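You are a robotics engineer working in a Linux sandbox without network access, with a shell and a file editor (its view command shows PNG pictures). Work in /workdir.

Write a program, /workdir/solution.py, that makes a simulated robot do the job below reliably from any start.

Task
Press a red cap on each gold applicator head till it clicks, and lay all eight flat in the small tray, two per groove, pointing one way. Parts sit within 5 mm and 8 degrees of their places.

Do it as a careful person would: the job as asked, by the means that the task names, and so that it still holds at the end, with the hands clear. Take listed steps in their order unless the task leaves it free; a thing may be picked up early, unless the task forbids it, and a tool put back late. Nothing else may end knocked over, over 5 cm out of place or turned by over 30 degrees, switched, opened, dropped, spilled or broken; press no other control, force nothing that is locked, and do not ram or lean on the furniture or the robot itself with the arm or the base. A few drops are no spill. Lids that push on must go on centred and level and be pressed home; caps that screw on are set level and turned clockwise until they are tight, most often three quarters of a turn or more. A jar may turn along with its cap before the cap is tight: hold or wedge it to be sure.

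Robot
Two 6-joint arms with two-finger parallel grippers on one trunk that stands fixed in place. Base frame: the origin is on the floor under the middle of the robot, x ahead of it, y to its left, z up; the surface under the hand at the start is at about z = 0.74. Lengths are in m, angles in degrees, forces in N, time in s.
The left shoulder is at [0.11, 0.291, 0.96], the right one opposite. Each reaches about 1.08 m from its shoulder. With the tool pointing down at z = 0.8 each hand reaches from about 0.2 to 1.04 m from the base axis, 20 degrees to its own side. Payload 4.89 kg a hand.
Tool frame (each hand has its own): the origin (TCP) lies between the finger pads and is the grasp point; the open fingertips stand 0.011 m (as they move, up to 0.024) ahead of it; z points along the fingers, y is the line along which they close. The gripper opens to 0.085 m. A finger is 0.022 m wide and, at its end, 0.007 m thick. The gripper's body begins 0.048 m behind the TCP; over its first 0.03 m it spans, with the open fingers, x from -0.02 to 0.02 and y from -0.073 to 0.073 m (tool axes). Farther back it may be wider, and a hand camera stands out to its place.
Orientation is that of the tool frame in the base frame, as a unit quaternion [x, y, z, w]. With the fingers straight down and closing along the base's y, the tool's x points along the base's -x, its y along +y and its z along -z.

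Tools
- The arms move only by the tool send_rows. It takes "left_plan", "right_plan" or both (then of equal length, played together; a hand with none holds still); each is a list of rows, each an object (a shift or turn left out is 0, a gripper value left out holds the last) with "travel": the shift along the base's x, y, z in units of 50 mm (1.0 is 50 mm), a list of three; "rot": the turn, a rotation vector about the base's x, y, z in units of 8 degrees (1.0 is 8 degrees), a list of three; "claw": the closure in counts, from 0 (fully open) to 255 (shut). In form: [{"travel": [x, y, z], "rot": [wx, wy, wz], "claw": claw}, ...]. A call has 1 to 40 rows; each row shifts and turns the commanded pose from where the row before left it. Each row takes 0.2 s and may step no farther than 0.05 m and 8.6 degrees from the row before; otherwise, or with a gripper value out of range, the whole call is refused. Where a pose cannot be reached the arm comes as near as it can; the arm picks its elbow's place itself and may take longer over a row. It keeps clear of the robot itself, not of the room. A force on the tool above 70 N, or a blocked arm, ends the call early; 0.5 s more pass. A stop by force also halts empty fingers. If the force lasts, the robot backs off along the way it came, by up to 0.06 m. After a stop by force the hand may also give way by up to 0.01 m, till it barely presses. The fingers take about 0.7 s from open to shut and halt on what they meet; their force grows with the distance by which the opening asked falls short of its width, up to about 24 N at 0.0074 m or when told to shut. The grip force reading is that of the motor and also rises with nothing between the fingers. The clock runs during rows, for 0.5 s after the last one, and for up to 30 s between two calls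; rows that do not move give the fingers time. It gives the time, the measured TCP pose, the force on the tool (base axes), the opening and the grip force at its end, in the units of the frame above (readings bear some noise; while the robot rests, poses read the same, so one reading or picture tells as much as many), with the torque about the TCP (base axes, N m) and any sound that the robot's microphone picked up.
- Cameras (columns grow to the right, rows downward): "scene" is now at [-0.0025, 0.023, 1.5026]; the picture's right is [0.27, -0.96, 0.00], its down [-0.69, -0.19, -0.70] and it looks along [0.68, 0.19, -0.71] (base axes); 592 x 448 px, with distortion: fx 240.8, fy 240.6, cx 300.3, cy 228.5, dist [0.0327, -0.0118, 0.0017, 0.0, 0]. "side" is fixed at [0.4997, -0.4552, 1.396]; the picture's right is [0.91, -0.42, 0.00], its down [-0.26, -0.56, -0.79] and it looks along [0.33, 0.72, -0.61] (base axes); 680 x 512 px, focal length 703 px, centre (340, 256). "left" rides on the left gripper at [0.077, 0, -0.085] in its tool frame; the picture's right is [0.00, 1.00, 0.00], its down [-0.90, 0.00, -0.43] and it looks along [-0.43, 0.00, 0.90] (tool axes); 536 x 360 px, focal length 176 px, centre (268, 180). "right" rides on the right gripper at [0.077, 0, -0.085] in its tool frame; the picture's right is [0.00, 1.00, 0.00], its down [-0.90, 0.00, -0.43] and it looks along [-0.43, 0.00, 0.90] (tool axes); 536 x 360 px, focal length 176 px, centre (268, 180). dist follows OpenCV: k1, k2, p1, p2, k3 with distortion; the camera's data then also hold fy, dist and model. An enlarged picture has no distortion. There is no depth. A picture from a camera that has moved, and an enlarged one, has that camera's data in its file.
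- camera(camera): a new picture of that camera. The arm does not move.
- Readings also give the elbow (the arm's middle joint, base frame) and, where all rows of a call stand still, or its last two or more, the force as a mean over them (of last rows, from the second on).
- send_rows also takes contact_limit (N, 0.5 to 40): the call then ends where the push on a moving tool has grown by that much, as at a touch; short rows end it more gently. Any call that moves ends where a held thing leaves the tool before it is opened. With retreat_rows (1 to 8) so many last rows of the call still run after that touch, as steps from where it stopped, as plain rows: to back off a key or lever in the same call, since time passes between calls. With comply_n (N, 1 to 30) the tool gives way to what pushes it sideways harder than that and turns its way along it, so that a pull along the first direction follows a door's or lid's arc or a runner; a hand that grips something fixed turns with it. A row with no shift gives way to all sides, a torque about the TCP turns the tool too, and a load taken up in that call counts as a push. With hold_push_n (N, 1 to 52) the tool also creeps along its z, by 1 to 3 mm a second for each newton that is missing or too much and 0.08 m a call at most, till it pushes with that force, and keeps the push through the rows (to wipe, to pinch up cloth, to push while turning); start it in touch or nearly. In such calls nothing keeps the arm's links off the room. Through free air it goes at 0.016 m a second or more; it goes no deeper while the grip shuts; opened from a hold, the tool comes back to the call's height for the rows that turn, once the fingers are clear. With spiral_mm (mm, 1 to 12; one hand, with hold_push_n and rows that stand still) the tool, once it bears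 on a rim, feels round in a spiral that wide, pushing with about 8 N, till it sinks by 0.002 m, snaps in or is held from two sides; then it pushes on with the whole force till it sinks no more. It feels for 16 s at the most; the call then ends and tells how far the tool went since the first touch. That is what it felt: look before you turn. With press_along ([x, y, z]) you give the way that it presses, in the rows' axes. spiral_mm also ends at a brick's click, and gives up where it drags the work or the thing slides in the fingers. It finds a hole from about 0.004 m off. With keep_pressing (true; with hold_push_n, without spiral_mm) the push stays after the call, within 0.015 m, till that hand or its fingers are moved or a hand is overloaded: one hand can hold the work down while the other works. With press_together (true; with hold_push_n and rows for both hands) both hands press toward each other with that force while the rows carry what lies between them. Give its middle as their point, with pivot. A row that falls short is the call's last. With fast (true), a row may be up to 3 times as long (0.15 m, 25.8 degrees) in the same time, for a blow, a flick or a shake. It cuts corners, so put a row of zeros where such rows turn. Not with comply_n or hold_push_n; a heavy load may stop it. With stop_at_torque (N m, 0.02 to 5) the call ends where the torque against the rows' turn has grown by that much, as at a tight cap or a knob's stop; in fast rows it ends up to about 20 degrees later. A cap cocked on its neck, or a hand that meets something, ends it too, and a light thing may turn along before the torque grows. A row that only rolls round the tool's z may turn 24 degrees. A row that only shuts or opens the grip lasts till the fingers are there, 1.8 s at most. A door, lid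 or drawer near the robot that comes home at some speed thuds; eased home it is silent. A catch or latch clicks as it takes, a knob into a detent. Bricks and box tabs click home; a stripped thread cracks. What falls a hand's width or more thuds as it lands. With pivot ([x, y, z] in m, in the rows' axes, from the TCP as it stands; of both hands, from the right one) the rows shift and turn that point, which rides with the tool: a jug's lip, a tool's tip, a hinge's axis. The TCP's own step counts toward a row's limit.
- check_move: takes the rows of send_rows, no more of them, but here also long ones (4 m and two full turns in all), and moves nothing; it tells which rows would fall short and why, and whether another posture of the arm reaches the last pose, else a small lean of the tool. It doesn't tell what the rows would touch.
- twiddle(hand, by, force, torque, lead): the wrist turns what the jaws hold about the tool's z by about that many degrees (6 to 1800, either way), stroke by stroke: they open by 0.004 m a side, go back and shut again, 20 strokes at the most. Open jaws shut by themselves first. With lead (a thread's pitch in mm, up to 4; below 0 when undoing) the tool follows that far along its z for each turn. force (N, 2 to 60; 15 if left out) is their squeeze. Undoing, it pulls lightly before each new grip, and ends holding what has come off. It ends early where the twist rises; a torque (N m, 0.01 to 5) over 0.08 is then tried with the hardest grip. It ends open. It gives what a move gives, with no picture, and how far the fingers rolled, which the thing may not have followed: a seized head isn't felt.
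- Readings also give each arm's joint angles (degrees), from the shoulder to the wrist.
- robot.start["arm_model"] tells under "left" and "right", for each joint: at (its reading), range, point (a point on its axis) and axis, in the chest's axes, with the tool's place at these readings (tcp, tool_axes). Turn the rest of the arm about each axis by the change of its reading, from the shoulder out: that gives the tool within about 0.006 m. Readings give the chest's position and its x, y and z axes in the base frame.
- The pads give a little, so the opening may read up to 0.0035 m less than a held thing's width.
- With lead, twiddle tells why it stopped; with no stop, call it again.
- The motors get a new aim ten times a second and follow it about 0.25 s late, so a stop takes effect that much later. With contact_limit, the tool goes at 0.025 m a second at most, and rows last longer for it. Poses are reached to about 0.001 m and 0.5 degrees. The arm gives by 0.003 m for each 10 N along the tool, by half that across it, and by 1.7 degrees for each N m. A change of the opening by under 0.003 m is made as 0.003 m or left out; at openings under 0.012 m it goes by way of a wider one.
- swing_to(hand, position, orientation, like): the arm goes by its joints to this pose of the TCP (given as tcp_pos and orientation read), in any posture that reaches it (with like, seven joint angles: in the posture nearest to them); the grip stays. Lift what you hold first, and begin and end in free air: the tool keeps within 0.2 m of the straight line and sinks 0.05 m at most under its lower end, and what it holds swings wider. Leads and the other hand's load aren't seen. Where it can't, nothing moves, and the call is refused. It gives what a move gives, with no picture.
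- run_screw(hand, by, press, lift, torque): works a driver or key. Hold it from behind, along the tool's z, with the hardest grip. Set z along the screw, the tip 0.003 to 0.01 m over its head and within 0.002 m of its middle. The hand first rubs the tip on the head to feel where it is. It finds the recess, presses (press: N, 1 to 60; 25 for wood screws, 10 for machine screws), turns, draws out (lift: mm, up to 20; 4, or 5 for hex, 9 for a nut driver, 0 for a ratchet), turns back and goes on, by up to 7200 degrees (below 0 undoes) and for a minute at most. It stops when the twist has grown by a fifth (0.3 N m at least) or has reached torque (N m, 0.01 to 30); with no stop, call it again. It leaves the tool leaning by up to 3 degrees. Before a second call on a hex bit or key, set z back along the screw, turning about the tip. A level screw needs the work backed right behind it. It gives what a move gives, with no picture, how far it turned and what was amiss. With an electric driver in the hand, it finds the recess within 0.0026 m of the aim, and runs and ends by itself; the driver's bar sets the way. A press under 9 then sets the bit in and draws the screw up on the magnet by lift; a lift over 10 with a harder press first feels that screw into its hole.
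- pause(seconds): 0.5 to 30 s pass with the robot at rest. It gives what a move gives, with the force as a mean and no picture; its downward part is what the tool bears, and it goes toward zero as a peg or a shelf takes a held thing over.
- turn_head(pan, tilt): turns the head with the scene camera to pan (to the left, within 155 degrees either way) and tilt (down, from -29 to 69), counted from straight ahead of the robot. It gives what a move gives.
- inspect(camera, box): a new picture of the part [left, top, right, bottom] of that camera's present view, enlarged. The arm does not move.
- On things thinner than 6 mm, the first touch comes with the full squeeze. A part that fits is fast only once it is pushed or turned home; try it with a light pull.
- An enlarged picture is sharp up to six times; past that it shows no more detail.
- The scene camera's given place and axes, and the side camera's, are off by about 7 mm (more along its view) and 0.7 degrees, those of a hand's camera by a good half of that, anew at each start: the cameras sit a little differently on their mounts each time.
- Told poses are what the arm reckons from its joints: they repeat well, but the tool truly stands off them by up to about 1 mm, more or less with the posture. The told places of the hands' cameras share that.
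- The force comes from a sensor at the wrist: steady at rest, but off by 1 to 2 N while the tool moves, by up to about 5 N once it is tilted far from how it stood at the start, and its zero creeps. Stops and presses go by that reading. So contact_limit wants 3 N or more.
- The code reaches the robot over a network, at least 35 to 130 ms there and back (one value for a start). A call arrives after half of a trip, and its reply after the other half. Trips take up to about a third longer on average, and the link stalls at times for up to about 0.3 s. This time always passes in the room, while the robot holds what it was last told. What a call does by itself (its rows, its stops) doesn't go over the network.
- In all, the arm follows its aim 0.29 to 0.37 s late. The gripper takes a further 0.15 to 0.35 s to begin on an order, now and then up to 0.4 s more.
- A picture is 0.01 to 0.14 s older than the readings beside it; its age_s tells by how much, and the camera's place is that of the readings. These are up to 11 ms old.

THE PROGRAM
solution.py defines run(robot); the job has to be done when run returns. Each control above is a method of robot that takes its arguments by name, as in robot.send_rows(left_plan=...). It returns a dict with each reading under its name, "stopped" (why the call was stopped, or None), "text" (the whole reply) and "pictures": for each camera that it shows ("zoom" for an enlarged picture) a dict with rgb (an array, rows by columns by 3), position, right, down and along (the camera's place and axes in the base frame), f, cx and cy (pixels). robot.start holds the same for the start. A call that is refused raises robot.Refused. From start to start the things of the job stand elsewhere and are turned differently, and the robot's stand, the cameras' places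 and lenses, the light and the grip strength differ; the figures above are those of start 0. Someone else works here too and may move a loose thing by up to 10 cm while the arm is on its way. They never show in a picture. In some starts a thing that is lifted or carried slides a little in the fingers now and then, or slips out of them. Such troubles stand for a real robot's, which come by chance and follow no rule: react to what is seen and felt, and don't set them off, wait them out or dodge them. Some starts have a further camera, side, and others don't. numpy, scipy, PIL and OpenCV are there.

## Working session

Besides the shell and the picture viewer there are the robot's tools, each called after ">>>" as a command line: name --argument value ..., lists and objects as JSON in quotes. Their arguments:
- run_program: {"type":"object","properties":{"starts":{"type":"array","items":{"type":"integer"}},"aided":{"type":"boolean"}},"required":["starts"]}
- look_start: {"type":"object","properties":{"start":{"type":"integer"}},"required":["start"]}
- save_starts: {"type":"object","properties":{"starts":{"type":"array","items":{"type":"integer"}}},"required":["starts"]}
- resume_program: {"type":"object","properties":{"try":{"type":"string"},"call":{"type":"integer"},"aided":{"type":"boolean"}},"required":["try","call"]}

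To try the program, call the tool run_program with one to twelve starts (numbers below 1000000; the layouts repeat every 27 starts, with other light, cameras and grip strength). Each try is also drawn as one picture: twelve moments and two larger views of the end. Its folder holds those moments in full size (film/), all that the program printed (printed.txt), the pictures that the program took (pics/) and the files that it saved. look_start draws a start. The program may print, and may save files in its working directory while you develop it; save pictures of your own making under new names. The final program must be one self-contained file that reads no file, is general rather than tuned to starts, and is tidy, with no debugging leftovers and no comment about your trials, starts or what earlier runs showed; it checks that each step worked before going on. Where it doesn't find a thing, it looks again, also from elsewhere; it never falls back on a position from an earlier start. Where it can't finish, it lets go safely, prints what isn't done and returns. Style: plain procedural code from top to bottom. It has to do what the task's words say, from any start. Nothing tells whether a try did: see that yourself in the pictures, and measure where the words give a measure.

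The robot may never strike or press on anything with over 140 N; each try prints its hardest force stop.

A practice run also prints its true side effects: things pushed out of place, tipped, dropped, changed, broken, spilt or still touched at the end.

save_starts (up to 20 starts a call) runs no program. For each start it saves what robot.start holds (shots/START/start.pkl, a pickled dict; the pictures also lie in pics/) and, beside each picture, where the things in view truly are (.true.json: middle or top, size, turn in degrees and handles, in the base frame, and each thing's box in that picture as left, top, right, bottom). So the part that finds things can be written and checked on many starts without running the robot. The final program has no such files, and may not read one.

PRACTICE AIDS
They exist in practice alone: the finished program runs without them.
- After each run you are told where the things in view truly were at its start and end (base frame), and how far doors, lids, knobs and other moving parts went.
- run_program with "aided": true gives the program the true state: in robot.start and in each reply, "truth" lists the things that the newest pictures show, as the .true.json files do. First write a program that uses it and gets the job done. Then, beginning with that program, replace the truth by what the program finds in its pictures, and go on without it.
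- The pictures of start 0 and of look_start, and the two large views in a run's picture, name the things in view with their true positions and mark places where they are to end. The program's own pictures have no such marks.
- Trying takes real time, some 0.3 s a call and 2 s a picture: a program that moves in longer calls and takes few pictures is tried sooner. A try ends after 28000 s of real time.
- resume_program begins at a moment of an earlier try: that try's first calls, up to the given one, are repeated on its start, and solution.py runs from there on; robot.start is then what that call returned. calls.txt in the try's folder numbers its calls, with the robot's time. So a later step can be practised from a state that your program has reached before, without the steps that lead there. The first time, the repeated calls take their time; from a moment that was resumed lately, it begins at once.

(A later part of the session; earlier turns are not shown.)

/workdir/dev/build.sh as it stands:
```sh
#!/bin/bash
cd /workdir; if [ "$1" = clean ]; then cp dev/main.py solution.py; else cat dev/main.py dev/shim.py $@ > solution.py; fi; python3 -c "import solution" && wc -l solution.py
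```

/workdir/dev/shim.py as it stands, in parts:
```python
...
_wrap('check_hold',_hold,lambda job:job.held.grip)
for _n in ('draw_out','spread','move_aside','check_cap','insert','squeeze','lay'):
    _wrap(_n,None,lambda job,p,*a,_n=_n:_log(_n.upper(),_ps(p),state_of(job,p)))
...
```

```bash
cd /workdir && sed -n 1055,1090p dev/main.py; echo ......; sed -n 1295,1381p dev/main.py; cat dev/resume.py dev/few.py dev/faults.py; ls
```

```text
def check_hold(job):
    """See whether the part has slid in the fingers, and allow for it."""
    tool = tool_pose(job)
    expected = carried(job, tool)
    sight = sight_of(job, look(job, points_of(expected), 0.012), expected, 0.008)
    if sight is None:
        raise RuntimeError('the part does not show between the fingers')
    found = fit([sight], expected, SLIDING, expected.pose[:3, :3])
    tipped = fit([sight], found, TIPPING, expected.pose[:3, :3])
    if tipped.error < found.error - 0.3:
        found = tipped
    if found.error > POOR_FIT:
        raise RuntimeError('the part does not sit in the fingers as it did')
    job.held.grip = inv(tool) @ found.pose


def let_go(job, pose, margin):
    """Open the fingers; the part should then lie at this pose."""
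    part, job.held = job.held.part, None
    part.pose = pose
    job.parts.append(part)
    set_gap(job, min(OPEN, finger_gap(job) + margin))


def work_spots(job, near, yaw):
    """Poses on the bare table with room to work, the handiest first."""
    space = free_space(job)
    places = GRID[::3, ::3][space[::3, ::3] > 0.03]
    places = places[np.abs(norm(places - job.shoulder[:2]) - 0.61) < 0.25]
    remote = norm(places - near[:2])
    heads = np.array([part.pose[:2, 3] for part in job.parts if part.kind == 'head']).reshape(-1, 2)
    if len(heads):
        remote = remote + 0.4 * norm(places[:, None] - heads).min(1)
    for place in job.troubles:
        remote = remote + 0.1 * (norm(places - place) < 0.04)
......
    heads = among(['head'], 'table')
    for cap in among(['cap'], 'table') if heads else []:
        if not cap.mouth_known:
            return (check_cap, cap) if fits(cap, 'lay') else (move_aside, cap)
        start = entry_poses(cap)[0] @ pointing_down((-0.022, 0, 0.02), 180)
        if (lane_width(free_space(job, cap), cap.pose[:2, 3], yaw_of(cap.pose)) < 0.03
                or max(room(job, start), room(job, start @ turn(z=180))) < 0.005):
            return move_aside, cap
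        head = min(heads, key=lambda p: norm(p.pose[:2, 3] - cap.pose[:2, 3]) + 0.1 * hitches_at(job, p))
        return (insert, head, cap) if fits(head, 'insert', entry_poses(cap)) else (move_aside, head)
    caps = among(['cap'], 'groove') if heads else []
    caps.sort(key=lambda p: (hitches_at(job, p) // 2, len(in_groove(job, groove_of(job, p))), -groove_of(job, p)))
    return (move_aside, caps[0]) if caps else None


def placed_count(job):
    return sum(state_of(job, part) == 'placed' for part in job.parts)


def prepare(job):
    """Find the tray and the room round it, feel the table and calibrate the camera."""
    job.parts, job.cast = [], None
    map_table(job, [seek_tray(job)])
    feel_table(job)
    calibrate(job)


def park_right_arm(robot):
    here = shift(*robot.start['right_tcp_pos'])
    robot.send_rows(right_plan=rows_between(here, shift(0.42, -0.5, max(1.1, here[2, 3])), 0.045))


def lift_clear(job):
    here = tool_pose(job)
    job.robot.send_rows(left_plan=rows_between(here, shift(z=max(0.0, job.table + 0.15 - here[2, 3])) @ here, 0.02))


def run(robot):
    start = robot.start
    job = SimpleNamespace(robot=robot, reading=start, table=0.74, mount=np.zeros(6), cast=None, tray=None,
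                          parts=[], held=None, troubles=[], failed_grasps=[])
    job.shoulder = np.add(start['chest position'], start['arm_model']['left']['point'][0])
    job.lens = camera_of(start['pictures']['left'], job.mount)
    job.lens.pose = inv(tool_pose(job)) @ job.lens.pose
    park_right_arm(robot)

    prepared, surveyed, idle_surveys, shuffles, hitches = False, False, 0, 0, 0
    for _ in range(MAX_STEPS):
        step = None
        try:
            if not prepared:
                prepare(job)
                prepared = True
            if not surveyed:
                survey(job, wide=idle_surveys > 1)
                surveyed = True
                if placed_count(job) == COUNT:
                    break
            step = next_step(job)
            if step is None:
                surveyed, idle_surveys = False, idle_surveys + 1
                if idle_surveys > 3:
                    break
            else:
                place = step[1].pose[:2, 3].copy()
                # A part that lies astray may hide others or shift them as it is lifted.
                surveyed = state_of(job, step[1]) != 'astray'
                step[0](job, *step[1:])
                shuffles = shuffles + 1 if step[0] is move_aside else 0
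                if shuffles > 2:
                    shuffles = 0
                    raise RuntimeError('moving things aside has not helped')
        except (*HITCHES, robot.Refused) as hitch:
            print('Hitch:', hitch)
            surveyed, hitches = False, hitches + 1
            if step:
                job.troubles.append(place)
            free_hand(job)
            if hitches >= MAX_HITCHES:
                break

    lift_clear(job)
    done = placed_count(job)
    if done == COUNT:
        print('All eight heads are capped and lie in the tray.')
    else:
        print('Not done: %d of the %d capped heads are not in their places in the tray.' % (COUNT - done, COUNT))


# ======== resume helper ========
class _Res:
    def __init__(s,r):
        s.r=r; x=r.camera(camera='left'); s.start=dict(r.start); s.start['pictures']=x['pictures']
        s.start.setdefault('arm_model',{'left':{'point':[[0.06, 0.42, 0.0]]}}); s.start.setdefault('chest position',[0,0,0.96])
    def __getattr__(s,n): return getattr(s.r,n)
_run1=run
def run(robot): _run1(_Res(robot))
MAX_HITCHES=3

# ======== practice faults ========
_R=[None]; _F=dict(drop=0,move=0,tray=0,slide=0)
_MAX=dict(drop=4,move=2,tray=1,slide=2)
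def _rng(job):
    if _R[0] is None: _R[0]=np.random.default_rng(int(job.robot.start['pictures']['left']['rgb'].sum()))
    return _R[0]
def _roll(job,k,p):
    if _F[k]<_MAX[k] and _rng(job).random()<p:
        _F[k]+=1; return True
_send0=send
def send(job,rows,**o):
    if job.held and not o and len(rows)>4 and _roll(job,'drop',0.16):
        n=int(_rng(job).integers(1,len(rows)))
        _send0(job,rows[:n])
        _log('FAULT drop',job.held.part.kind,'at',carried(job,tool_pose(job)).pose[:3,3]*1000,'over tray' if over_tray(job,tool_pose(job)[:3,3],0.015) else '')
        job.reading=job.robot.send_rows(left_plan=[{'claw':claw_for(finger_gap(job)+0.008)}])
        job.reading=job.robot.send_rows(left_plan=[{},{},{'claw':claw_for(job.held.asked)},{},{},{},{}])
        if finger_gap(job)<job.held.asked+0.001: return _send0(job,[{}])
        _log('   (caught again)')
        return _send0(job,rows[n:])
    return _send0(job,rows,**o)
def _jolt(job,p,lo,hi,yaw):
    r=_rng(job); a=r.uniform(0,2*np.pi); d=r.uniform(lo,hi)
    M=shift(d*np.cos(a),d*np.sin(a))@shift(*p[:3,3])@turn(z=r.uniform(-yaw,yaw))@shift(*-p[:3,3])
    return M,d
_approach0=approach
def approach(job,part,purpose,then=()):
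    if state_of(job,part)=='table' and _roll(job,'move',0.07):
        M,d=_jolt(job,part.pose,0.005,0.1,40)
        old=part.pose; part.pose=M@old
        if state_of(job,part)=='table' and room(job,pointing_down(part.pose[:3,3]+(0,0,0.02),0))>0: _log('FAULT move',part.kind,'by %.0f'%(d*1000))
        else: part.pose=old; _F['move']-=1
    return _approach0(job,part,purpose,then)
_next0=next_step
def next_step(job):
    if _roll(job,'tray',0.04):
        M,d=_jolt(job,job.tray.pose,0.01,0.1,15)
        for p in job.parts:
            if over_tray(job,p.pose[:3,3]): p.pose=M@p.pose
        job.tray.pose=M@job.tray.pose
        _log('FAULT tray by %.0f'%(d*1000))
    return _next0(job)
_take0=take
def take(job,part,grasp,tol):
    _take0(job,part,grasp,tol)
    if _roll(job,'slide',0.08):
        r=_rng(job); x=r.uniform(-0.007,0.007); z=r.uniform(-0.002,0.002); a=r.uniform(-8,8)
        job.held.grip=shift(x,0,z)@turn(y=a)@job.held.grip
        _log('FAULT slide',part.kind,'%.1f %.1f %.1f'%(x*1000,z*1000,a))
a.png
b.png
dev
pics
runs
shots
show.py
solution.py
start0
```

```bash
cd /workdir && sed -i "s/'draw_out','spread',/'draw_out',/" dev/shim.py && bash dev/build.sh clean && python3 -m pyflakes solution.py 2>&1 | head; awk 'length>120' solution.py | wc -l; ls runs | tail -20; cat dev/stat.py
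```

```text
1381 solution.py
python3.13: No module named pyflakes
0
030_start608
031_start519
031_start608
032_start519
032_start608
032_start635
032_start662
033_start608
034_start608
035_start608
036_start702
036_start704
036_start706
036_start708
036_start710
036_start713
036_start716
036_start719
037_start702
038_start702
import sys,re,glob,numpy as np
np.set_printoptions(precision=1,suppress=True,linewidth=220)
for pat in sys.argv[1:]:
  for d in sorted(glob.glob('/workdir/runs/'+pat)):
    L=open(d+'/log.txt').read().split('\n')
    steps={k:sum((' '+k+' ') in l for l in L) for k in('SURVEY','MOVE_ASIDE','CHECK_CAP','INSERT','SQUEEZE','LAY')}
    print('==',d.split('/')[-1],list(steps.values()),[l.split('!!')[1] for l in L if '!!' in l],L[-2][-22:])
    f=lambda s:[float(x) for x in s.split()]
    H=np.array([f(re.search(r'slide \[(.*?)\]',l)[1])+[f(re.search(r'turn \[(.*?)\]',l)[1])[1]] for l in L if ' hold ' in l])
    print('   slide x',H[:,0],'max y %.1f z %.1f pitch %.1f'%tuple(np.abs(H[:,1:]).max(0)))
    outs=[float(re.search(r'out (\S+)',L[i+1])[1]) for i,l in enumerate(L) if 'SQUEEZE' in l and 'examine' in L[i+1]]
    print('   outs',outs,'gaps',[float(re.search(r'got (\S+)',l)[1]) for l in L if 'asked 0.0 ' in l],'snaps',sum('snap' in l for l in L))
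    E=[(float(re.search(r'err (\S+)',l)[1]),l.split()[1]) for l in L if ('examine' in l or '  tray tray' in l or '        ' in l[10:22]) and 'err' in l]
    print('   worst fits',sorted(E)[-4:],'min room',sorted(int(re.search(r'room (\S+)',l)[1]) for l in L if ' room ' in l)[:3],'heard',set(re.findall(r"heard: ([^']*)",' '.join(L))))
```

>>> run_program --starts '[810,812,814,816,818,820,822,824,826,829,832,835]'

```text
start 810: the program ran to its end; ended at 696 s after 344 calls; force stops 0; side effects: none; picture: runs/039_start810/film.png
truly, at the start (base frame, m): small grooved tray middle [0.672, 0.23, 0.747], turned -89.0 degrees; gold applicator head middle [0.768, 0.378, 0.747], turned 66.0 degrees; gold applicator head middle [0.592, 0.114, 0.747], turned 163.0 degrees; gold applicator head middle [0.599, 0.386, 0.747], turned 157.0 degrees; gold applicator head middle [0.877, 0.15, 0.747], turned 109.0 degrees; gold applicator head middle [0.718, 0.045, 0.747], turned -5.0 degrees; gold applicator head middle [0.78, 0.118, 0.747], turned 180.0 degrees; gold applicator head middle [0.659, 0.082, 0.747], turned -168.0 degrees; gold applicator head middle [0.836, 0.36, 0.747], turned 169.0 degrees; red cap middle [0.752, 0.26, 0.752], turned 1.0 degrees; red cap middle [0.753, 0.205, 0.752], turned 1.0 degrees; red cap middle [0.698, 0.259, 0.752], turned 1.0 degrees; red cap middle [0.699, 0.201, 0.752], turned 1.0 degrees; red cap middle [0.644, 0.258, 0.752], turned 1.0 degrees; red cap middle [0.645, 0.202, 0.752], turned 1.0 degrees; red cap middle [0.59, 0.255, 0.752], turned 1.0 degrees
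truly, at the end (base frame, m): small grooved tray middle [0.672, 0.23, 0.747], turned -89.0 degrees; gold applicator head middle [0.753, 0.209, 0.752], turned 1.0 degrees; gold applicator head middle [0.591, 0.205, 0.752], turned 1.0 degrees; gold applicator head middle [0.699, 0.207, 0.752], turned 1.0 degrees; gold applicator head middle [0.752, 0.261, 0.752], turned 1.0 degrees; gold applicator head middle [0.644, 0.258, 0.752], turned 1.0 degrees; gold applicator head middle [0.698, 0.26, 0.752], turned 1.0 degrees; gold applicator head middle [0.59, 0.257, 0.752], turned 1.0 degrees; gold applicator head middle [0.645, 0.207, 0.752], turned 1.0 degrees; red cap middle [0.753, 0.202, 0.752], turned 1.0 degrees; red cap middle [0.752, 0.254, 0.752], turned 1.0 degrees; red cap middle [0.699, 0.2, 0.752], turned 1.0 degrees; red cap middle [0.698, 0.252, 0.752], turned 1.0 degrees; red cap middle [0.645, 0.199, 0.752], turned 1.0 degrees; red cap middle [0.644, 0.251, 0.752], turned 1.0 degrees; red cap middle [0.591, 0.198, 0.752], turned 1.0 degrees
All eight heads are capped and lie in the tray.

start 812: the program ran to its end; ended at 756 s after 352 calls; force stops 0; side effects: none; picture: runs/039_start812/film.png
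truly, at the start (base frame, m): small grooved tray middle [0.45, 0.165, 0.747], turned -89.0 degrees; gold applicator head middle [0.59, 0.291, 0.747], turned 20.0 degrees; gold applicator head middle [0.611, 0.166, 0.747], turned -61.0 degrees; gold applicator head middle [0.568, 0.368, 0.747], turned 13.0 degrees; gold applicator head middle [0.317, -0.064, 0.747], turned 76.0 degrees; gold applicator head middle [0.321, 0.05, 0.747], turned 110.0 degrees; gold applicator head middle [0.346, 0.326, 0.747], turned -132.0 degrees; gold applicator head middle [0.457, 0.365, 0.747], turned 40.0 degrees; gold applicator head middle [0.572, -0.064, 0.747], turned -101.0 degrees; red cap middle [0.53, 0.195, 0.752], turned 1.0 degrees; red cap middle [0.532, 0.14, 0.752], turned 1.0 degrees; red cap middle [0.476, 0.193, 0.752], turned 1.0 degrees; red cap middle [0.478, 0.136, 0.752], turned 1.0 degrees; red cap middle [0.422, 0.193, 0.752], turned 1.0 degrees; red cap middle [0.424, 0.137, 0.752], turned 1.0 degrees; red cap middle [0.368, 0.19, 0.752], turned 1.0 degrees
truly, at the end (base frame, m): small grooved tray middle [0.449, 0.169, 0.747], turned -88.0 degrees; gold applicator head middle [0.369, 0.144, 0.752], turned 2.0 degrees; gold applicator head middle [0.368, 0.195, 0.752], turned 2.0 degrees; gold applicator head middle [0.477, 0.146, 0.752], turned 2.0 degrees; gold applicator head middle [0.422, 0.198, 0.752], turned 2.0 degrees; gold applicator head middle [0.476, 0.199, 0.752], turned 2.0 degrees; gold applicator head middle [0.423, 0.144, 0.752], turned 2.0 degrees; gold applicator head middle [0.531, 0.147, 0.752], turned 2.0 degrees; gold applicator head middle [0.53, 0.202, 0.752], turned 2.0 degrees; red cap middle [0.531, 0.14, 0.752],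 turned 2.0 degrees; red cap middle [0.53, 0.194, 0.752], turned 2.0 degrees; red cap middle [0.477, 0.138, 0.752], turned 2.0 degrees; red cap middle [0.476, 0.192, 0.752], turned 2.0 degrees; red cap middle [0.423, 0.137, 0.752], turned 2.0 degrees; red cap middle [0.422, 0.19, 0.752], turned 2.0 degrees; red cap middle [0.369, 0.136, 0.752], turned 2.0 degrees
All eight heads are capped and lie in the tray.

start 814: the program ran to its end; ended at 710 s after 341 calls; force stops 0; side effects: none; picture: runs/039_start814/film.png
truly, at the start (base frame, m): small grooved tray middle [0.711, 0.152, 0.747], turned -92.0 degrees; gold applicator head middle [0.685, 0.392, 0.747], turned 99.0 degrees; gold applicator head middle [0.55, 0.059, 0.747], turned -14.0 degrees; gold applicator head middle [0.742, 0.285, 0.747], turned 79.0 degrees; gold applicator head middle [0.639, -0.029, 0.747], turned 132.0 degrees; gold applicator head middle [0.755, 0.394, 0.747], turned 127.0 degrees; gold applicator head middle [0.872, -0.008, 0.747], turned 90.0 degrees; gold applicator head middle [0.548, 0.209, 0.747], turned 76.0 degrees; gold applicator head middle [0.875, 0.215, 0.747], turned 165.0 degrees; red cap middle [0.793, 0.177, 0.752], turned -2.0 degrees; red cap middle [0.791, 0.123, 0.752], turned -2.0 degrees; red cap middle [0.739, 0.179, 0.752], turned -2.0 degrees; red cap middle [0.737, 0.122, 0.752], turned -2.0 degrees; red cap middle [0.685, 0.182, 0.752], turned -2.0 degrees; red cap middle [0.683, 0.126, 0.752], turned -2.0 degrees; red cap middle [0.631, 0.182, 0.752], turned -2.0 degrees
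truly, at the end (base frame, m): small grooved tray middle [0.711, 0.152, 0.747], turned -92.0 degrees; gold applicator head middle [0.683, 0.13, 0.752], turned -2.0 degrees; gold applicator head middle [0.685, 0.182, 0.752], turned -2.0 degrees; gold applicator head middle [0.791, 0.126, 0.752], turned -2.0 degrees; gold applicator head middle [0.739, 0.18, 0.752], turned -2.0 degrees; gold applicator head middle [0.737, 0.128, 0.752], turned -2.0 degrees; gold applicator head middle [0.793, 0.18, 0.752], turned -2.0 degrees; gold applicator head middle [0.631, 0.185, 0.752], turned -2.0 degrees; gold applicator head middle [0.629, 0.131, 0.752], turned -2.0 degrees; red cap middle [0.791, 0.119, 0.752], turned -2.0 degrees; red cap middle [0.793, 0.173, 0.752], turned -2.0 degrees; red cap middle [0.737, 0.121, 0.752], turned -2.0 degrees; red cap middle [0.739, 0.173, 0.752], turned -2.0 degrees; red cap middle [0.683, 0.123, 0.752], turned -2.0 degrees; red cap middle [0.685, 0.175, 0.752], turned -2.0 degrees; red cap middle [0.629, 0.124, 0.752], turned -2.0 degrees
All eight heads are capped and lie in the tray.

start 816: the program ran to its end; ended at 717 s after 343 calls; force stops 0; side effects: none; picture: runs/039_start816/film.png
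truly, at the start (base frame, m): small grooved tray middle [0.846, 0.23, 0.747], turned -90.0 degrees; gold applicator head middle [0.825, 0.426, 0.747], turned -33.0 degrees; gold applicator head middle [0.907, 0.394, 0.747], turned -36.0 degrees; gold applicator head middle [0.781, 0.492, 0.747], turned 66.0 degrees; gold applicator head middle [0.7, 0.083, 0.747], turned 83.0 degrees; gold applicator head middle [0.688, 0.343, 0.747], turned 135.0 degrees; gold applicator head middle [0.787, 0.084, 0.747], turned 143.0 degrees; gold applicator head middle [0.945, 0.049, 0.747], turned -84.0 degrees; gold applicator head middle [0.803, 0.019, 0.747], turned -80.0 degrees; red cap middle [0.927, 0.257, 0.752], turned 0.0 degrees; red cap middle [0.927, 0.203, 0.752], turned 0.0 degrees; red cap middle [0.873, 0.258, 0.752], turned 0.0 degrees; red cap middle [0.873, 0.2, 0.752], turned 0.0 degrees; red cap middle [0.819, 0.259, 0.752], turned 0.0 degrees; red cap middle [0.819, 0.202, 0.752], turned 0.0 degrees; red cap middle [0.765, 0.257, 0.752], turned 0.0 degrees
truly, at the end (base frame, m): small grooved tray middle [0.846, 0.228, 0.747], turned -90.0 degrees; gold applicator head middle [0.927, 0.258, 0.752], turned 0.0 degrees; gold applicator head middle [0.927, 0.204, 0.752], turned 0.0 degrees; gold applicator head middle [0.873, 0.258, 0.752], turned 0.0 degrees; gold applicator head middle [0.765, 0.257, 0.752], turned 0.0 degrees; gold applicator head middle [0.873, 0.205, 0.752], turned 0.0 degrees; gold applicator head middle [0.819, 0.257, 0.752], turned 0.0 degrees; gold applicator head middle [0.765, 0.205, 0.752], turned 0.0 degrees; gold applicator head middle [0.819, 0.204, 0.752], turned 0.0 degrees; red cap middle [0.927, 0.197, 0.752],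 turned 0.0 degrees; red cap middle [0.927, 0.251, 0.752], turned 0.0 degrees; red cap middle [0.873, 0.198, 0.752], turned 0.0 degrees; red cap middle [0.873, 0.251, 0.752], turned 0.0 degrees; red cap middle [0.819, 0.197, 0.752], turned 0.0 degrees; red cap middle [0.819, 0.25, 0.752], turned 0.0 degrees; red cap middle [0.765, 0.197, 0.752], turned 0.0 degrees
All eight heads are capped and lie in the tray.

start 818: the program ran to its end; ended at 695 s after 344 calls; force stops 0; side effects: none; picture: runs/039_start818/film.png
truly, at the start (base frame, m): small grooved tray middle [0.746, 0.28, 0.747], turned -90.0 degrees; gold applicator head middle [0.801, 0.155, 0.747], turned -121.0 degrees; gold applicator head middle [0.702, 0.447, 0.747], turned -51.0 degrees; gold applicator head middle [0.77, 0.43, 0.747], turned -15.0 degrees; gold applicator head middle [0.736, 0.013, 0.747], turned -44.0 degrees; gold applicator head middle [0.593, 0.308, 0.747], turned 37.0 degrees; gold applicator head middle [0.708, 0.143, 0.747], turned 95.0 degrees; gold applicator head middle [0.925, 0.18, 0.747], turned 107.0 degrees; gold applicator head middle [0.909, 0.309, 0.747], turned -58.0 degrees; red cap middle [0.827, 0.307, 0.752], turned 0.0 degrees; red cap middle [0.827, 0.253, 0.752], turned 0.0 degrees; red cap middle [0.773, 0.308, 0.752], turned 0.0 degrees; red cap middle [0.773, 0.25, 0.752], turned 0.0 degrees; red cap middle [0.719, 0.309, 0.752], turned 0.0 degrees; red cap middle [0.719, 0.252, 0.752], turned 0.0 degrees; red cap middle [0.665, 0.307, 0.752], turned 0.0 degrees
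truly, at the end (base frame, m): small grooved tray middle [0.746, 0.283, 0.747], turned -90.0 degrees; gold applicator head middle [0.773, 0.312, 0.752], turned 0.0 degrees; gold applicator head middle [0.827, 0.26, 0.752], turned 0.0 degrees; gold applicator head middle [0.828, 0.312, 0.752], turned 0.0 degrees; gold applicator head middle [0.665, 0.313, 0.753], turned 0.0 degrees; gold applicator head middle [0.719, 0.26, 0.752], turned 0.0 degrees; gold applicator head middle [0.72, 0.312, 0.752], turned 0.0 degrees; gold applicator head middle [0.665, 0.262, 0.752], turned 0.0 degrees; gold applicator head middle [0.773, 0.26, 0.752], turned 0.0 degrees; red cap middle [0.827, 0.253, 0.752], turned 0.0 degrees; red cap middle [0.827, 0.305, 0.752], turned 0.0 degrees; red cap middle [0.773, 0.253, 0.752], turned 0.0 degrees; red cap middle [0.773, 0.305, 0.752], turned 0.0 degrees; red cap middle [0.719, 0.253, 0.752], turned 0.0 degrees; red cap middle [0.719, 0.305, 0.752], turned 0.0 degrees; red cap middle [0.665, 0.254, 0.752], turned 0.0 degrees
All eight heads are capped and lie in the tray.

start 820: the program ran to its end; ended at 715 s after 347 calls; force stops 0; side effects: none; picture: runs/039_start820/film.png
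truly, at the start (base frame, m): small grooved tray middle [0.781, 0.241, 0.747], turned -93.0 degrees; gold applicator head middle [0.828, 0.04, 0.747], turned -139.0 degrees; gold applicator head middle [0.588, 0.288, 0.747], turned 28.0 degrees; gold applicator head middle [0.604, 0.212, 0.747], turned 54.0 degrees; gold applicator head middle [0.683, 0.072, 0.747], turned -71.0 degrees; gold applicator head middle [0.852, 0.387, 0.747], turned 176.0 degrees; gold applicator head middle [0.836, 0.107, 0.747], turned -174.0 degrees; gold applicator head middle [0.614, 0.397, 0.747], turned -4.0 degrees; gold applicator head middle [0.833, -0.029, 0.747], turned -148.0 degrees; red cap middle [0.864, 0.264, 0.752], turned -3.0 degrees; red cap middle [0.861, 0.21, 0.752], turned -3.0 degrees; red cap middle [0.81, 0.267, 0.752], turned -3.0 degrees; red cap middle [0.806, 0.21, 0.752], turned -3.0 degrees; red cap middle [0.756, 0.271, 0.752], turned -3.0 degrees; red cap middle [0.753, 0.215, 0.752], turned -3.0 degrees; red cap middle [0.702, 0.272, 0.752], turned -3.0 degrees
truly, at the end (base frame, m): small grooved tray middle [0.781, 0.238, 0.747], turned -93.0 degrees; gold applicator head middle [0.864, 0.263, 0.752], turned -3.0 degrees; gold applicator head middle [0.753, 0.217, 0.752], turned -3.0 degrees; gold applicator head middle [0.702, 0.272, 0.752], turned -3.0 degrees; gold applicator head middle [0.81, 0.266, 0.752], turned -3.0 degrees; gold applicator head middle [0.861, 0.211, 0.752], turned -3.0 degrees; gold applicator head middle [0.756, 0.269, 0.752], turned -3.0 degrees; gold applicator head middle [0.807, 0.213, 0.752], turned -3.0 degrees; gold applicator head middle [0.699, 0.218, 0.752], turned -3.0 degrees; red cap middle [0.86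, 0.204, 0.752], turned -3.0 degrees; red cap middle [0.863, 0.256, 0.752], turned -3.0 degrees; red cap middle [0.806, 0.206, 0.752], turned -3.0 degrees; red cap middle [0.809, 0.259, 0.752], turned -3.0 degrees; red cap middle [0.752, 0.21, 0.752], turned -3.0 degrees; red cap middle [0.755, 0.262, 0.752], turned -3.0 degrees; red cap middle [0.698, 0.211, 0.752], turned -3.0 degrees
All eight heads are capped and lie in the tray.

start 822: the program ran to its end; ended at 686 s after 351 calls; force stops 0; side effects: none; picture: runs/039_start822/film.png
truly, at the start (base frame, m): small grooved tray middle [0.725, 0.172, 0.747], turned -92.0 degrees; gold applicator head middle [0.719, 0.481, 0.747], turned -104.0 degrees; gold applicator head middle [0.713, 0.329, 0.747], turned 161.0 degrees; gold applicator head middle [0.676, 0.401, 0.747], turned -2.0 degrees; gold applicator head middle [0.633, 0.326, 0.747], turned -10.0 degrees; gold applicator head middle [0.845, 0.013, 0.747], turned -89.0 degrees; gold applicator head middle [0.689, 0.018, 0.747], turned -144.0 degrees; gold applicator head middle [0.753, 0.033, 0.747], turned -178.0 degrees; gold applicator head middle [0.896, 0.242, 0.747], turned -120.0 degrees; red cap middle [0.807, 0.197, 0.752], turned -2.0 degrees; red cap middle [0.805, 0.143, 0.752], turned -2.0 degrees; red cap middle [0.753, 0.199, 0.752], turned -2.0 degrees; red cap middle [0.751, 0.141, 0.752], turned -2.0 degrees; red cap middle [0.699, 0.201, 0.752], turned -2.0 degrees; red cap middle [0.697, 0.145, 0.752], turned -2.0 degrees; red cap middle [0.645, 0.201, 0.752], turned -2.0 degrees
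truly, at the end (base frame, m): small grooved tray middle [0.724, 0.172, 0.747], turned -92.0 degrees; gold applicator head middle [0.697, 0.15, 0.752], turned -2.0 degrees; gold applicator head middle [0.806, 0.2, 0.752], turned -2.0 degrees; gold applicator head middle [0.752, 0.202, 0.752], turned -2.0 degrees; gold applicator head middle [0.751, 0.149, 0.752], turned -2.0 degrees; gold applicator head middle [0.643, 0.15, 0.752], turned -2.0 degrees; gold applicator head middle [0.698, 0.203, 0.752], turned -2.0 degrees; gold applicator head middle [0.644, 0.205, 0.752], turned -2.0 degrees; gold applicator head middle [0.804, 0.147, 0.752], turned -2.0 degrees; red cap middle [0.804, 0.14, 0.752], turned -2.0 degrees; red cap middle [0.806, 0.193, 0.752], turned -2.0 degrees; red cap middle [0.75, 0.141, 0.752], turned -2.0 degrees; red cap middle [0.752, 0.195, 0.752], turned -2.0 degrees; red cap middle [0.696, 0.143, 0.752], turned -2.0 degrees; red cap middle [0.698, 0.196, 0.752], turned -2.0 degrees; red cap middle [0.642, 0.143, 0.752], turned -2.0 degrees
All eight heads are capped and lie in the tray.

start 824: the program ran to its end; ended at 716 s after 354 calls; force stops 0; side effects: none; picture: runs/039_start824/film.png
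truly, at the start (base frame, m): small grooved tray middle [0.605, 0.266, 0.747], turned -84.0 degrees; gold applicator head middle [0.703, 0.502, 0.747], turned 115.0 degrees; gold applicator head middle [0.607, 0.087, 0.747], turned 151.0 degrees; gold applicator head middle [0.773, 0.341, 0.747], turned -61.0 degrees; gold applicator head middle [0.512, 0.129, 0.747], turned 128.0 degrees; gold applicator head middle [0.686, 0.407, 0.747], turned 44.0 degrees; gold applicator head middle [0.582, 0.433, 0.747], turned 13.0 degrees; gold applicator head middle [0.831, 0.253, 0.747], turned -151.0 degrees; gold applicator head middle [0.77, 0.105, 0.747], turned -155.0 degrees; red cap middle [0.683, 0.302, 0.752], turned 6.0 degrees; red cap middle [0.689, 0.248, 0.752], turned 6.0 degrees; red cap middle [0.629, 0.296, 0.752], turned 6.0 degrees; red cap middle [0.635, 0.239, 0.752], turned 6.0 degrees; red cap middle [0.575, 0.291, 0.752], turned 6.0 degrees; red cap middle [0.581, 0.236, 0.752], turned 6.0 degrees; red cap middle [0.522, 0.284, 0.752], turned 6.0 degrees
truly, at the end (base frame, m): small grooved tray middle [0.606, 0.266, 0.747], turned -84.0 degrees; gold applicator head middle [0.581, 0.24, 0.752], turned 6.0 degrees; gold applicator head middle [0.629, 0.298, 0.752], turned 6.0 degrees; gold applicator head middle [0.528, 0.234, 0.752], turned 6.0 degrees; gold applicator head middle [0.576, 0.292, 0.752], turned 6.0 degrees; gold applicator head middle [0.689, 0.25, 0.752], turned 6.0 degrees; gold applicator head middle [0.635, 0.245, 0.752], turned 6.0 degrees; gold applicator head middle [0.683, 0.304, 0.752], turned 6.0 degrees; gold applicator head middle [0.522, 0.287, 0.752], turned 6.0 degrees; red cap middle [0.69, 0.243, 0.752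], turned 6.0 degrees; red cap middle [0.684, 0.297, 0.752], turned 6.0 degrees; red cap middle [0.636, 0.238, 0.752], turned 6.0 degrees; red cap middle [0.63, 0.291, 0.752], turned 6.0 degrees; red cap middle [0.582, 0.233, 0.752], turned 6.0 degrees; red cap middle [0.577, 0.285, 0.752], turned 6.0 degrees; red cap middle [0.528, 0.227, 0.752], turned 6.0 degrees
All eight heads are capped and lie in the tray.

start 826: the program ran to its end; ended at 735 s after 342 calls; force stops 0; side effects: none; picture: runs/039_start826/film.png
truly, at the start (base frame, m): small grooved tray middle [0.696, 0.18, 0.747], turned -90.0 degrees; gold applicator head middle [0.58, 0.053, 0.747], turned 5.0 degrees; gold applicator head middle [0.821, 0.049, 0.747], turned 175.0 degrees; gold applicator head middle [0.749, 0.382, 0.747], turned -82.0 degrees; gold applicator head middle [0.551, -0.037, 0.747], turned -127.0 degrees; gold applicator head middle [0.511, 0.203, 0.747], turned -147.0 degrees; gold applicator head middle [0.857, 0.235, 0.747], turned 75.0 degrees; gold applicator head middle [0.642, 0.328, 0.747], turned 148.0 degrees; gold applicator head middle [0.748, 0.0, 0.747], turned 50.0 degrees; red cap middle [0.777, 0.207, 0.752], turned 0.0 degrees; red cap middle [0.777, 0.153, 0.752], turned 0.0 degrees; red cap middle [0.723, 0.208, 0.752], turned 0.0 degrees; red cap middle [0.723, 0.15, 0.752], turned 0.0 degrees; red cap middle [0.669, 0.209, 0.752], turned 0.0 degrees; red cap middle [0.669, 0.152, 0.752], turned 0.0 degrees; red cap middle [0.615, 0.207, 0.752], turned 0.0 degrees
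truly, at the end (base frame, m): small grooved tray middle [0.696, 0.184, 0.747], turned -90.0 degrees; gold applicator head middle [0.669, 0.213, 0.752], turned 0.0 degrees; gold applicator head middle [0.615, 0.161, 0.752], turned 0.0 degrees; gold applicator head middle [0.777, 0.213, 0.752], turned 0.0 degrees; gold applicator head middle [0.615, 0.212, 0.752], turned 0.0 degrees; gold applicator head middle [0.669, 0.16, 0.752], turned 0.0 degrees; gold applicator head middle [0.723, 0.159, 0.752], turned 0.0 degrees; gold applicator head middle [0.777, 0.162, 0.752], turned 0.0 degrees; gold applicator head middle [0.723, 0.213, 0.752], turned 0.0 degrees; red cap middle [0.777, 0.155, 0.752], turned 0.0 degrees; red cap middle [0.777, 0.206, 0.752], turned 0.0 degrees; red cap middle [0.723, 0.152, 0.752], turned 0.0 degrees; red cap middle [0.723, 0.205, 0.752], turned 0.0 degrees; red cap middle [0.669, 0.153, 0.752], turned 0.0 degrees; red cap middle [0.669, 0.205, 0.752], turned 0.0 degrees; red cap middle [0.615, 0.154, 0.752], turned 0.0 degrees
All eight heads are capped and lie in the tray.

start 829: the program ran to its end; ended at 754 s after 359 calls; force stops 0; side effects: none; picture: runs/039_start829/film.png
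truly, at the start (base frame, m): small grooved tray middle [0.755, 0.106, 0.747], turned -93.0 degrees; gold applicator head middle [0.861, 0.433, 0.747], turned 62.0 degrees; gold applicator head middle [0.769, -0.009, 0.747], turned -79.0 degrees; gold applicator head middle [0.947, 0.204, 0.747], turned -152.0 degrees; gold applicator head middle [0.781, -0.135, 0.747], turned -161.0 degrees; gold applicator head middle [0.82, 0.248, 0.747], turned -27.0 degrees; gold applicator head middle [0.679, 0.263, 0.747], turned 141.0 degrees; gold applicator head middle [0.937, 0.303, 0.747], turned 109.0 degrees; gold applicator head middle [0.866, -0.074, 0.747], turned -61.0 degrees; red cap middle [0.837, 0.129, 0.752], turned -3.0 degrees; red cap middle [0.835, 0.075, 0.752], turned -3.0 degrees; red cap middle [0.784, 0.132, 0.752], turned -3.0 degrees; red cap middle [0.781, 0.074, 0.752], turned -3.0 degrees; red cap middle [0.73, 0.135, 0.752], turned -3.0 degrees; red cap middle [0.727, 0.079, 0.752], turned -3.0 degrees; red cap middle [0.676, 0.136, 0.752], turned -3.0 degrees
truly, at the end (base frame, m): small grooved tray middle [0.755, 0.104, 0.747], turned -93.0 degrees; gold applicator head middle [0.673, 0.084, 0.752], turned -3.0 degrees; gold applicator head middle [0.784, 0.132, 0.752], turned -3.0 degrees; gold applicator head middle [0.727, 0.081, 0.752], turned -3.0 degrees; gold applicator head middle [0.73, 0.134, 0.752], turned -3.0 degrees; gold applicator head middle [0.835, 0.077, 0.752], turned -3.0 degrees; gold applicator head middle [0.838, 0.129, 0.752], turned -3.0 degrees; gold applicator head middle [0.781, 0.08, 0.752], turned -3.0 degrees; gold applicator head middle [0.676, 0.137, 0.752], turned -3.0 degrees; red cap middle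 [0.834, 0.069, 0.752], turned -3.0 degrees; red cap middle [0.837, 0.122, 0.752], turned -3.0 degrees; red cap middle [0.781, 0.073, 0.752], turned -3.0 degrees; red cap middle [0.783, 0.125, 0.752], turned -3.0 degrees; red cap middle [0.727, 0.074, 0.752], turned -3.0 degrees; red cap middle [0.729, 0.127, 0.752], turned -3.0 degrees; red cap middle [0.673, 0.077, 0.752], turned -3.0 degrees
Hitch: stopped in row 1 (left hand): the held thing left the tool; the commanded pose is now the measured one
All eight heads are capped and lie in the tray.

start 832: the program ran to its end; ended at 724 s after 345 calls; force stops 0; side effects: none; picture: runs/039_start832/film.png
truly, at the start (base frame, m): small grooved tray middle [0.446, 0.18, 0.747], turned -90.0 degrees; gold applicator head middle [0.428, 0.311, 0.747], turned 160.0 degrees; gold applicator head middle [0.62, 0.182, 0.747], turned -126.0 degrees; gold applicator head middle [0.525, 0.442, 0.747], turned 7.0 degrees; gold applicator head middle [0.452, 0.048, 0.747], turned 50.0 degrees; gold applicator head middle [0.304, 0.073, 0.747], turned -72.0 degrees; gold applicator head middle [0.597, 0.326, 0.747], turned 51.0 degrees; gold applicator head middle [0.422, 0.434, 0.747], turned -7.0 degrees; gold applicator head middle [0.455, -0.13, 0.747], turned 13.0 degrees; red cap middle [0.527, 0.207, 0.752], turned 0.0 degrees; red cap middle [0.527, 0.153, 0.752], turned 0.0 degrees; red cap middle [0.473, 0.208, 0.752], turned 0.0 degrees; red cap middle [0.473, 0.15, 0.752], turned 0.0 degrees; red cap middle [0.419, 0.209, 0.752], turned 0.0 degrees; red cap middle [0.419, 0.152, 0.752], turned 0.0 degrees; red cap middle [0.365, 0.207, 0.752], turned 0.0 degrees
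truly, at the end (base frame, m): small grooved tray middle [0.446, 0.178, 0.747], turned -90.0 degrees; gold applicator head middle [0.527, 0.156, 0.752], turned 0.0 degrees; gold applicator head middle [0.365, 0.156, 0.752], turned 0.0 degrees; gold applicator head middle [0.365, 0.208, 0.752], turned 0.0 degrees; gold applicator head middle [0.527, 0.207, 0.752], turned 0.0 degrees; gold applicator head middle [0.473, 0.209, 0.752], turned 0.0 degrees; gold applicator head middle [0.473, 0.156, 0.752], turned 0.0 degrees; gold applicator head middle [0.419, 0.155, 0.752], turned 0.0 degrees; gold applicator head middle [0.419, 0.208, 0.752], turned 0.0 degrees; red cap middle [0.527, 0.149, 0.752], turned 0.0 degrees; red cap middle [0.527, 0.2, 0.752], turned 0.0 degrees; red cap middle [0.473, 0.149, 0.752], turned 0.0 degrees; red cap middle [0.473, 0.202, 0.752], turned 0.0 degrees; red cap middle [0.419, 0.148, 0.752], turned 0.0 degrees; red cap middle [0.419, 0.201, 0.752], turned 0.0 degrees; red cap middle [0.365, 0.149, 0.752], turned 0.0 degrees
All eight heads are capped and lie in the tray.

start 835: the program ran to its end; ended at 727 s after 347 calls; force stops 0; side effects: none; picture: runs/039_start835/film.png
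truly, at the start (base frame, m): small grooved tray middle [0.746, 0.18, 0.747], turned -90.0 degrees; gold applicator head middle [0.587, 0.215, 0.747], turned 102.0 degrees; gold applicator head middle [0.6, 0.319, 0.747], turned -27.0 degrees; gold applicator head middle [0.811, 0.361, 0.747], turned -85.0 degrees; gold applicator head middle [0.692, 0.064, 0.747], turned 114.0 degrees; gold applicator head middle [0.73, 0.344, 0.747], turned 81.0 degrees; gold applicator head middle [0.638, -0.016, 0.747], turned 31.0 degrees; gold applicator head middle [0.935, 0.207, 0.747], turned 5.0 degrees; gold applicator head middle [0.821, 0.043, 0.747], turned -24.0 degrees; red cap middle [0.827, 0.207, 0.752], turned 0.0 degrees; red cap middle [0.827, 0.153, 0.752], turned 0.0 degrees; red cap middle [0.773, 0.208, 0.752], turned 0.0 degrees; red cap middle [0.773, 0.15, 0.752], turned 0.0 degrees; red cap middle [0.719, 0.209, 0.752], turned 0.0 degrees; red cap middle [0.719, 0.152, 0.752], turned 0.0 degrees; red cap middle [0.665, 0.207, 0.752], turned 0.0 degrees
truly, at the end (base frame, m): small grooved tray middle [0.745, 0.179, 0.747], turned -90.0 degrees; gold applicator head middle [0.664, 0.208, 0.752], turned 0.0 degrees; gold applicator head middle [0.718, 0.156, 0.752], turned 0.0 degrees; gold applicator head middle [0.826, 0.156, 0.752], turned 0.0 degrees; gold applicator head middle [0.772, 0.209, 0.752], turned 0.0 degrees; gold applicator head middle [0.772, 0.157, 0.752], turned 0.0 degrees; gold applicator head middle [0.718, 0.209, 0.752], turned 0.0 degrees; gold applicator head middle [0.664, 0.156, 0.753], turned 0.0 degrees; gold applicator head middle [0.826, 0.209, 0.752], turned 0.0 degrees; red cap middle [0.826, 0.148, 0.752],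 turned 0.0 degrees; red cap middle [0.826, 0.201, 0.752], turned 0.0 degrees; red cap middle [0.772, 0.15, 0.752], turned 0.0 degrees; red cap middle [0.772, 0.202, 0.752], turned 0.0 degrees; red cap middle [0.718, 0.149, 0.752], turned 0.0 degrees; red cap middle [0.718, 0.201, 0.752], turned 0.0 degrees; red cap middle [0.664, 0.149, 0.753], turned 0.0 degrees
All eight heads are capped and lie in the tray.
```

```bash
cd /workdir/runs/039_start829 && ls && cat printed.txt && grep -n -i "left the tool" calls.txt | cut -c1-300; head -5 calls.txt | cut -c1-300; ls pics | wc -l
```

```text
calls.txt
film
film.png
pics
printed.txt
solution.py
Hitch: stopped in row 1 (left hand): the held thing left the tool; the commanded pose is now the measured one
All eight heads are capped and lie in the tray.
1 2.5 s send_rows
2 5.2 s send_rows
3 5.3 s inspect
4 8.7 s send_rows
5 12.9 s send_rows
238
```

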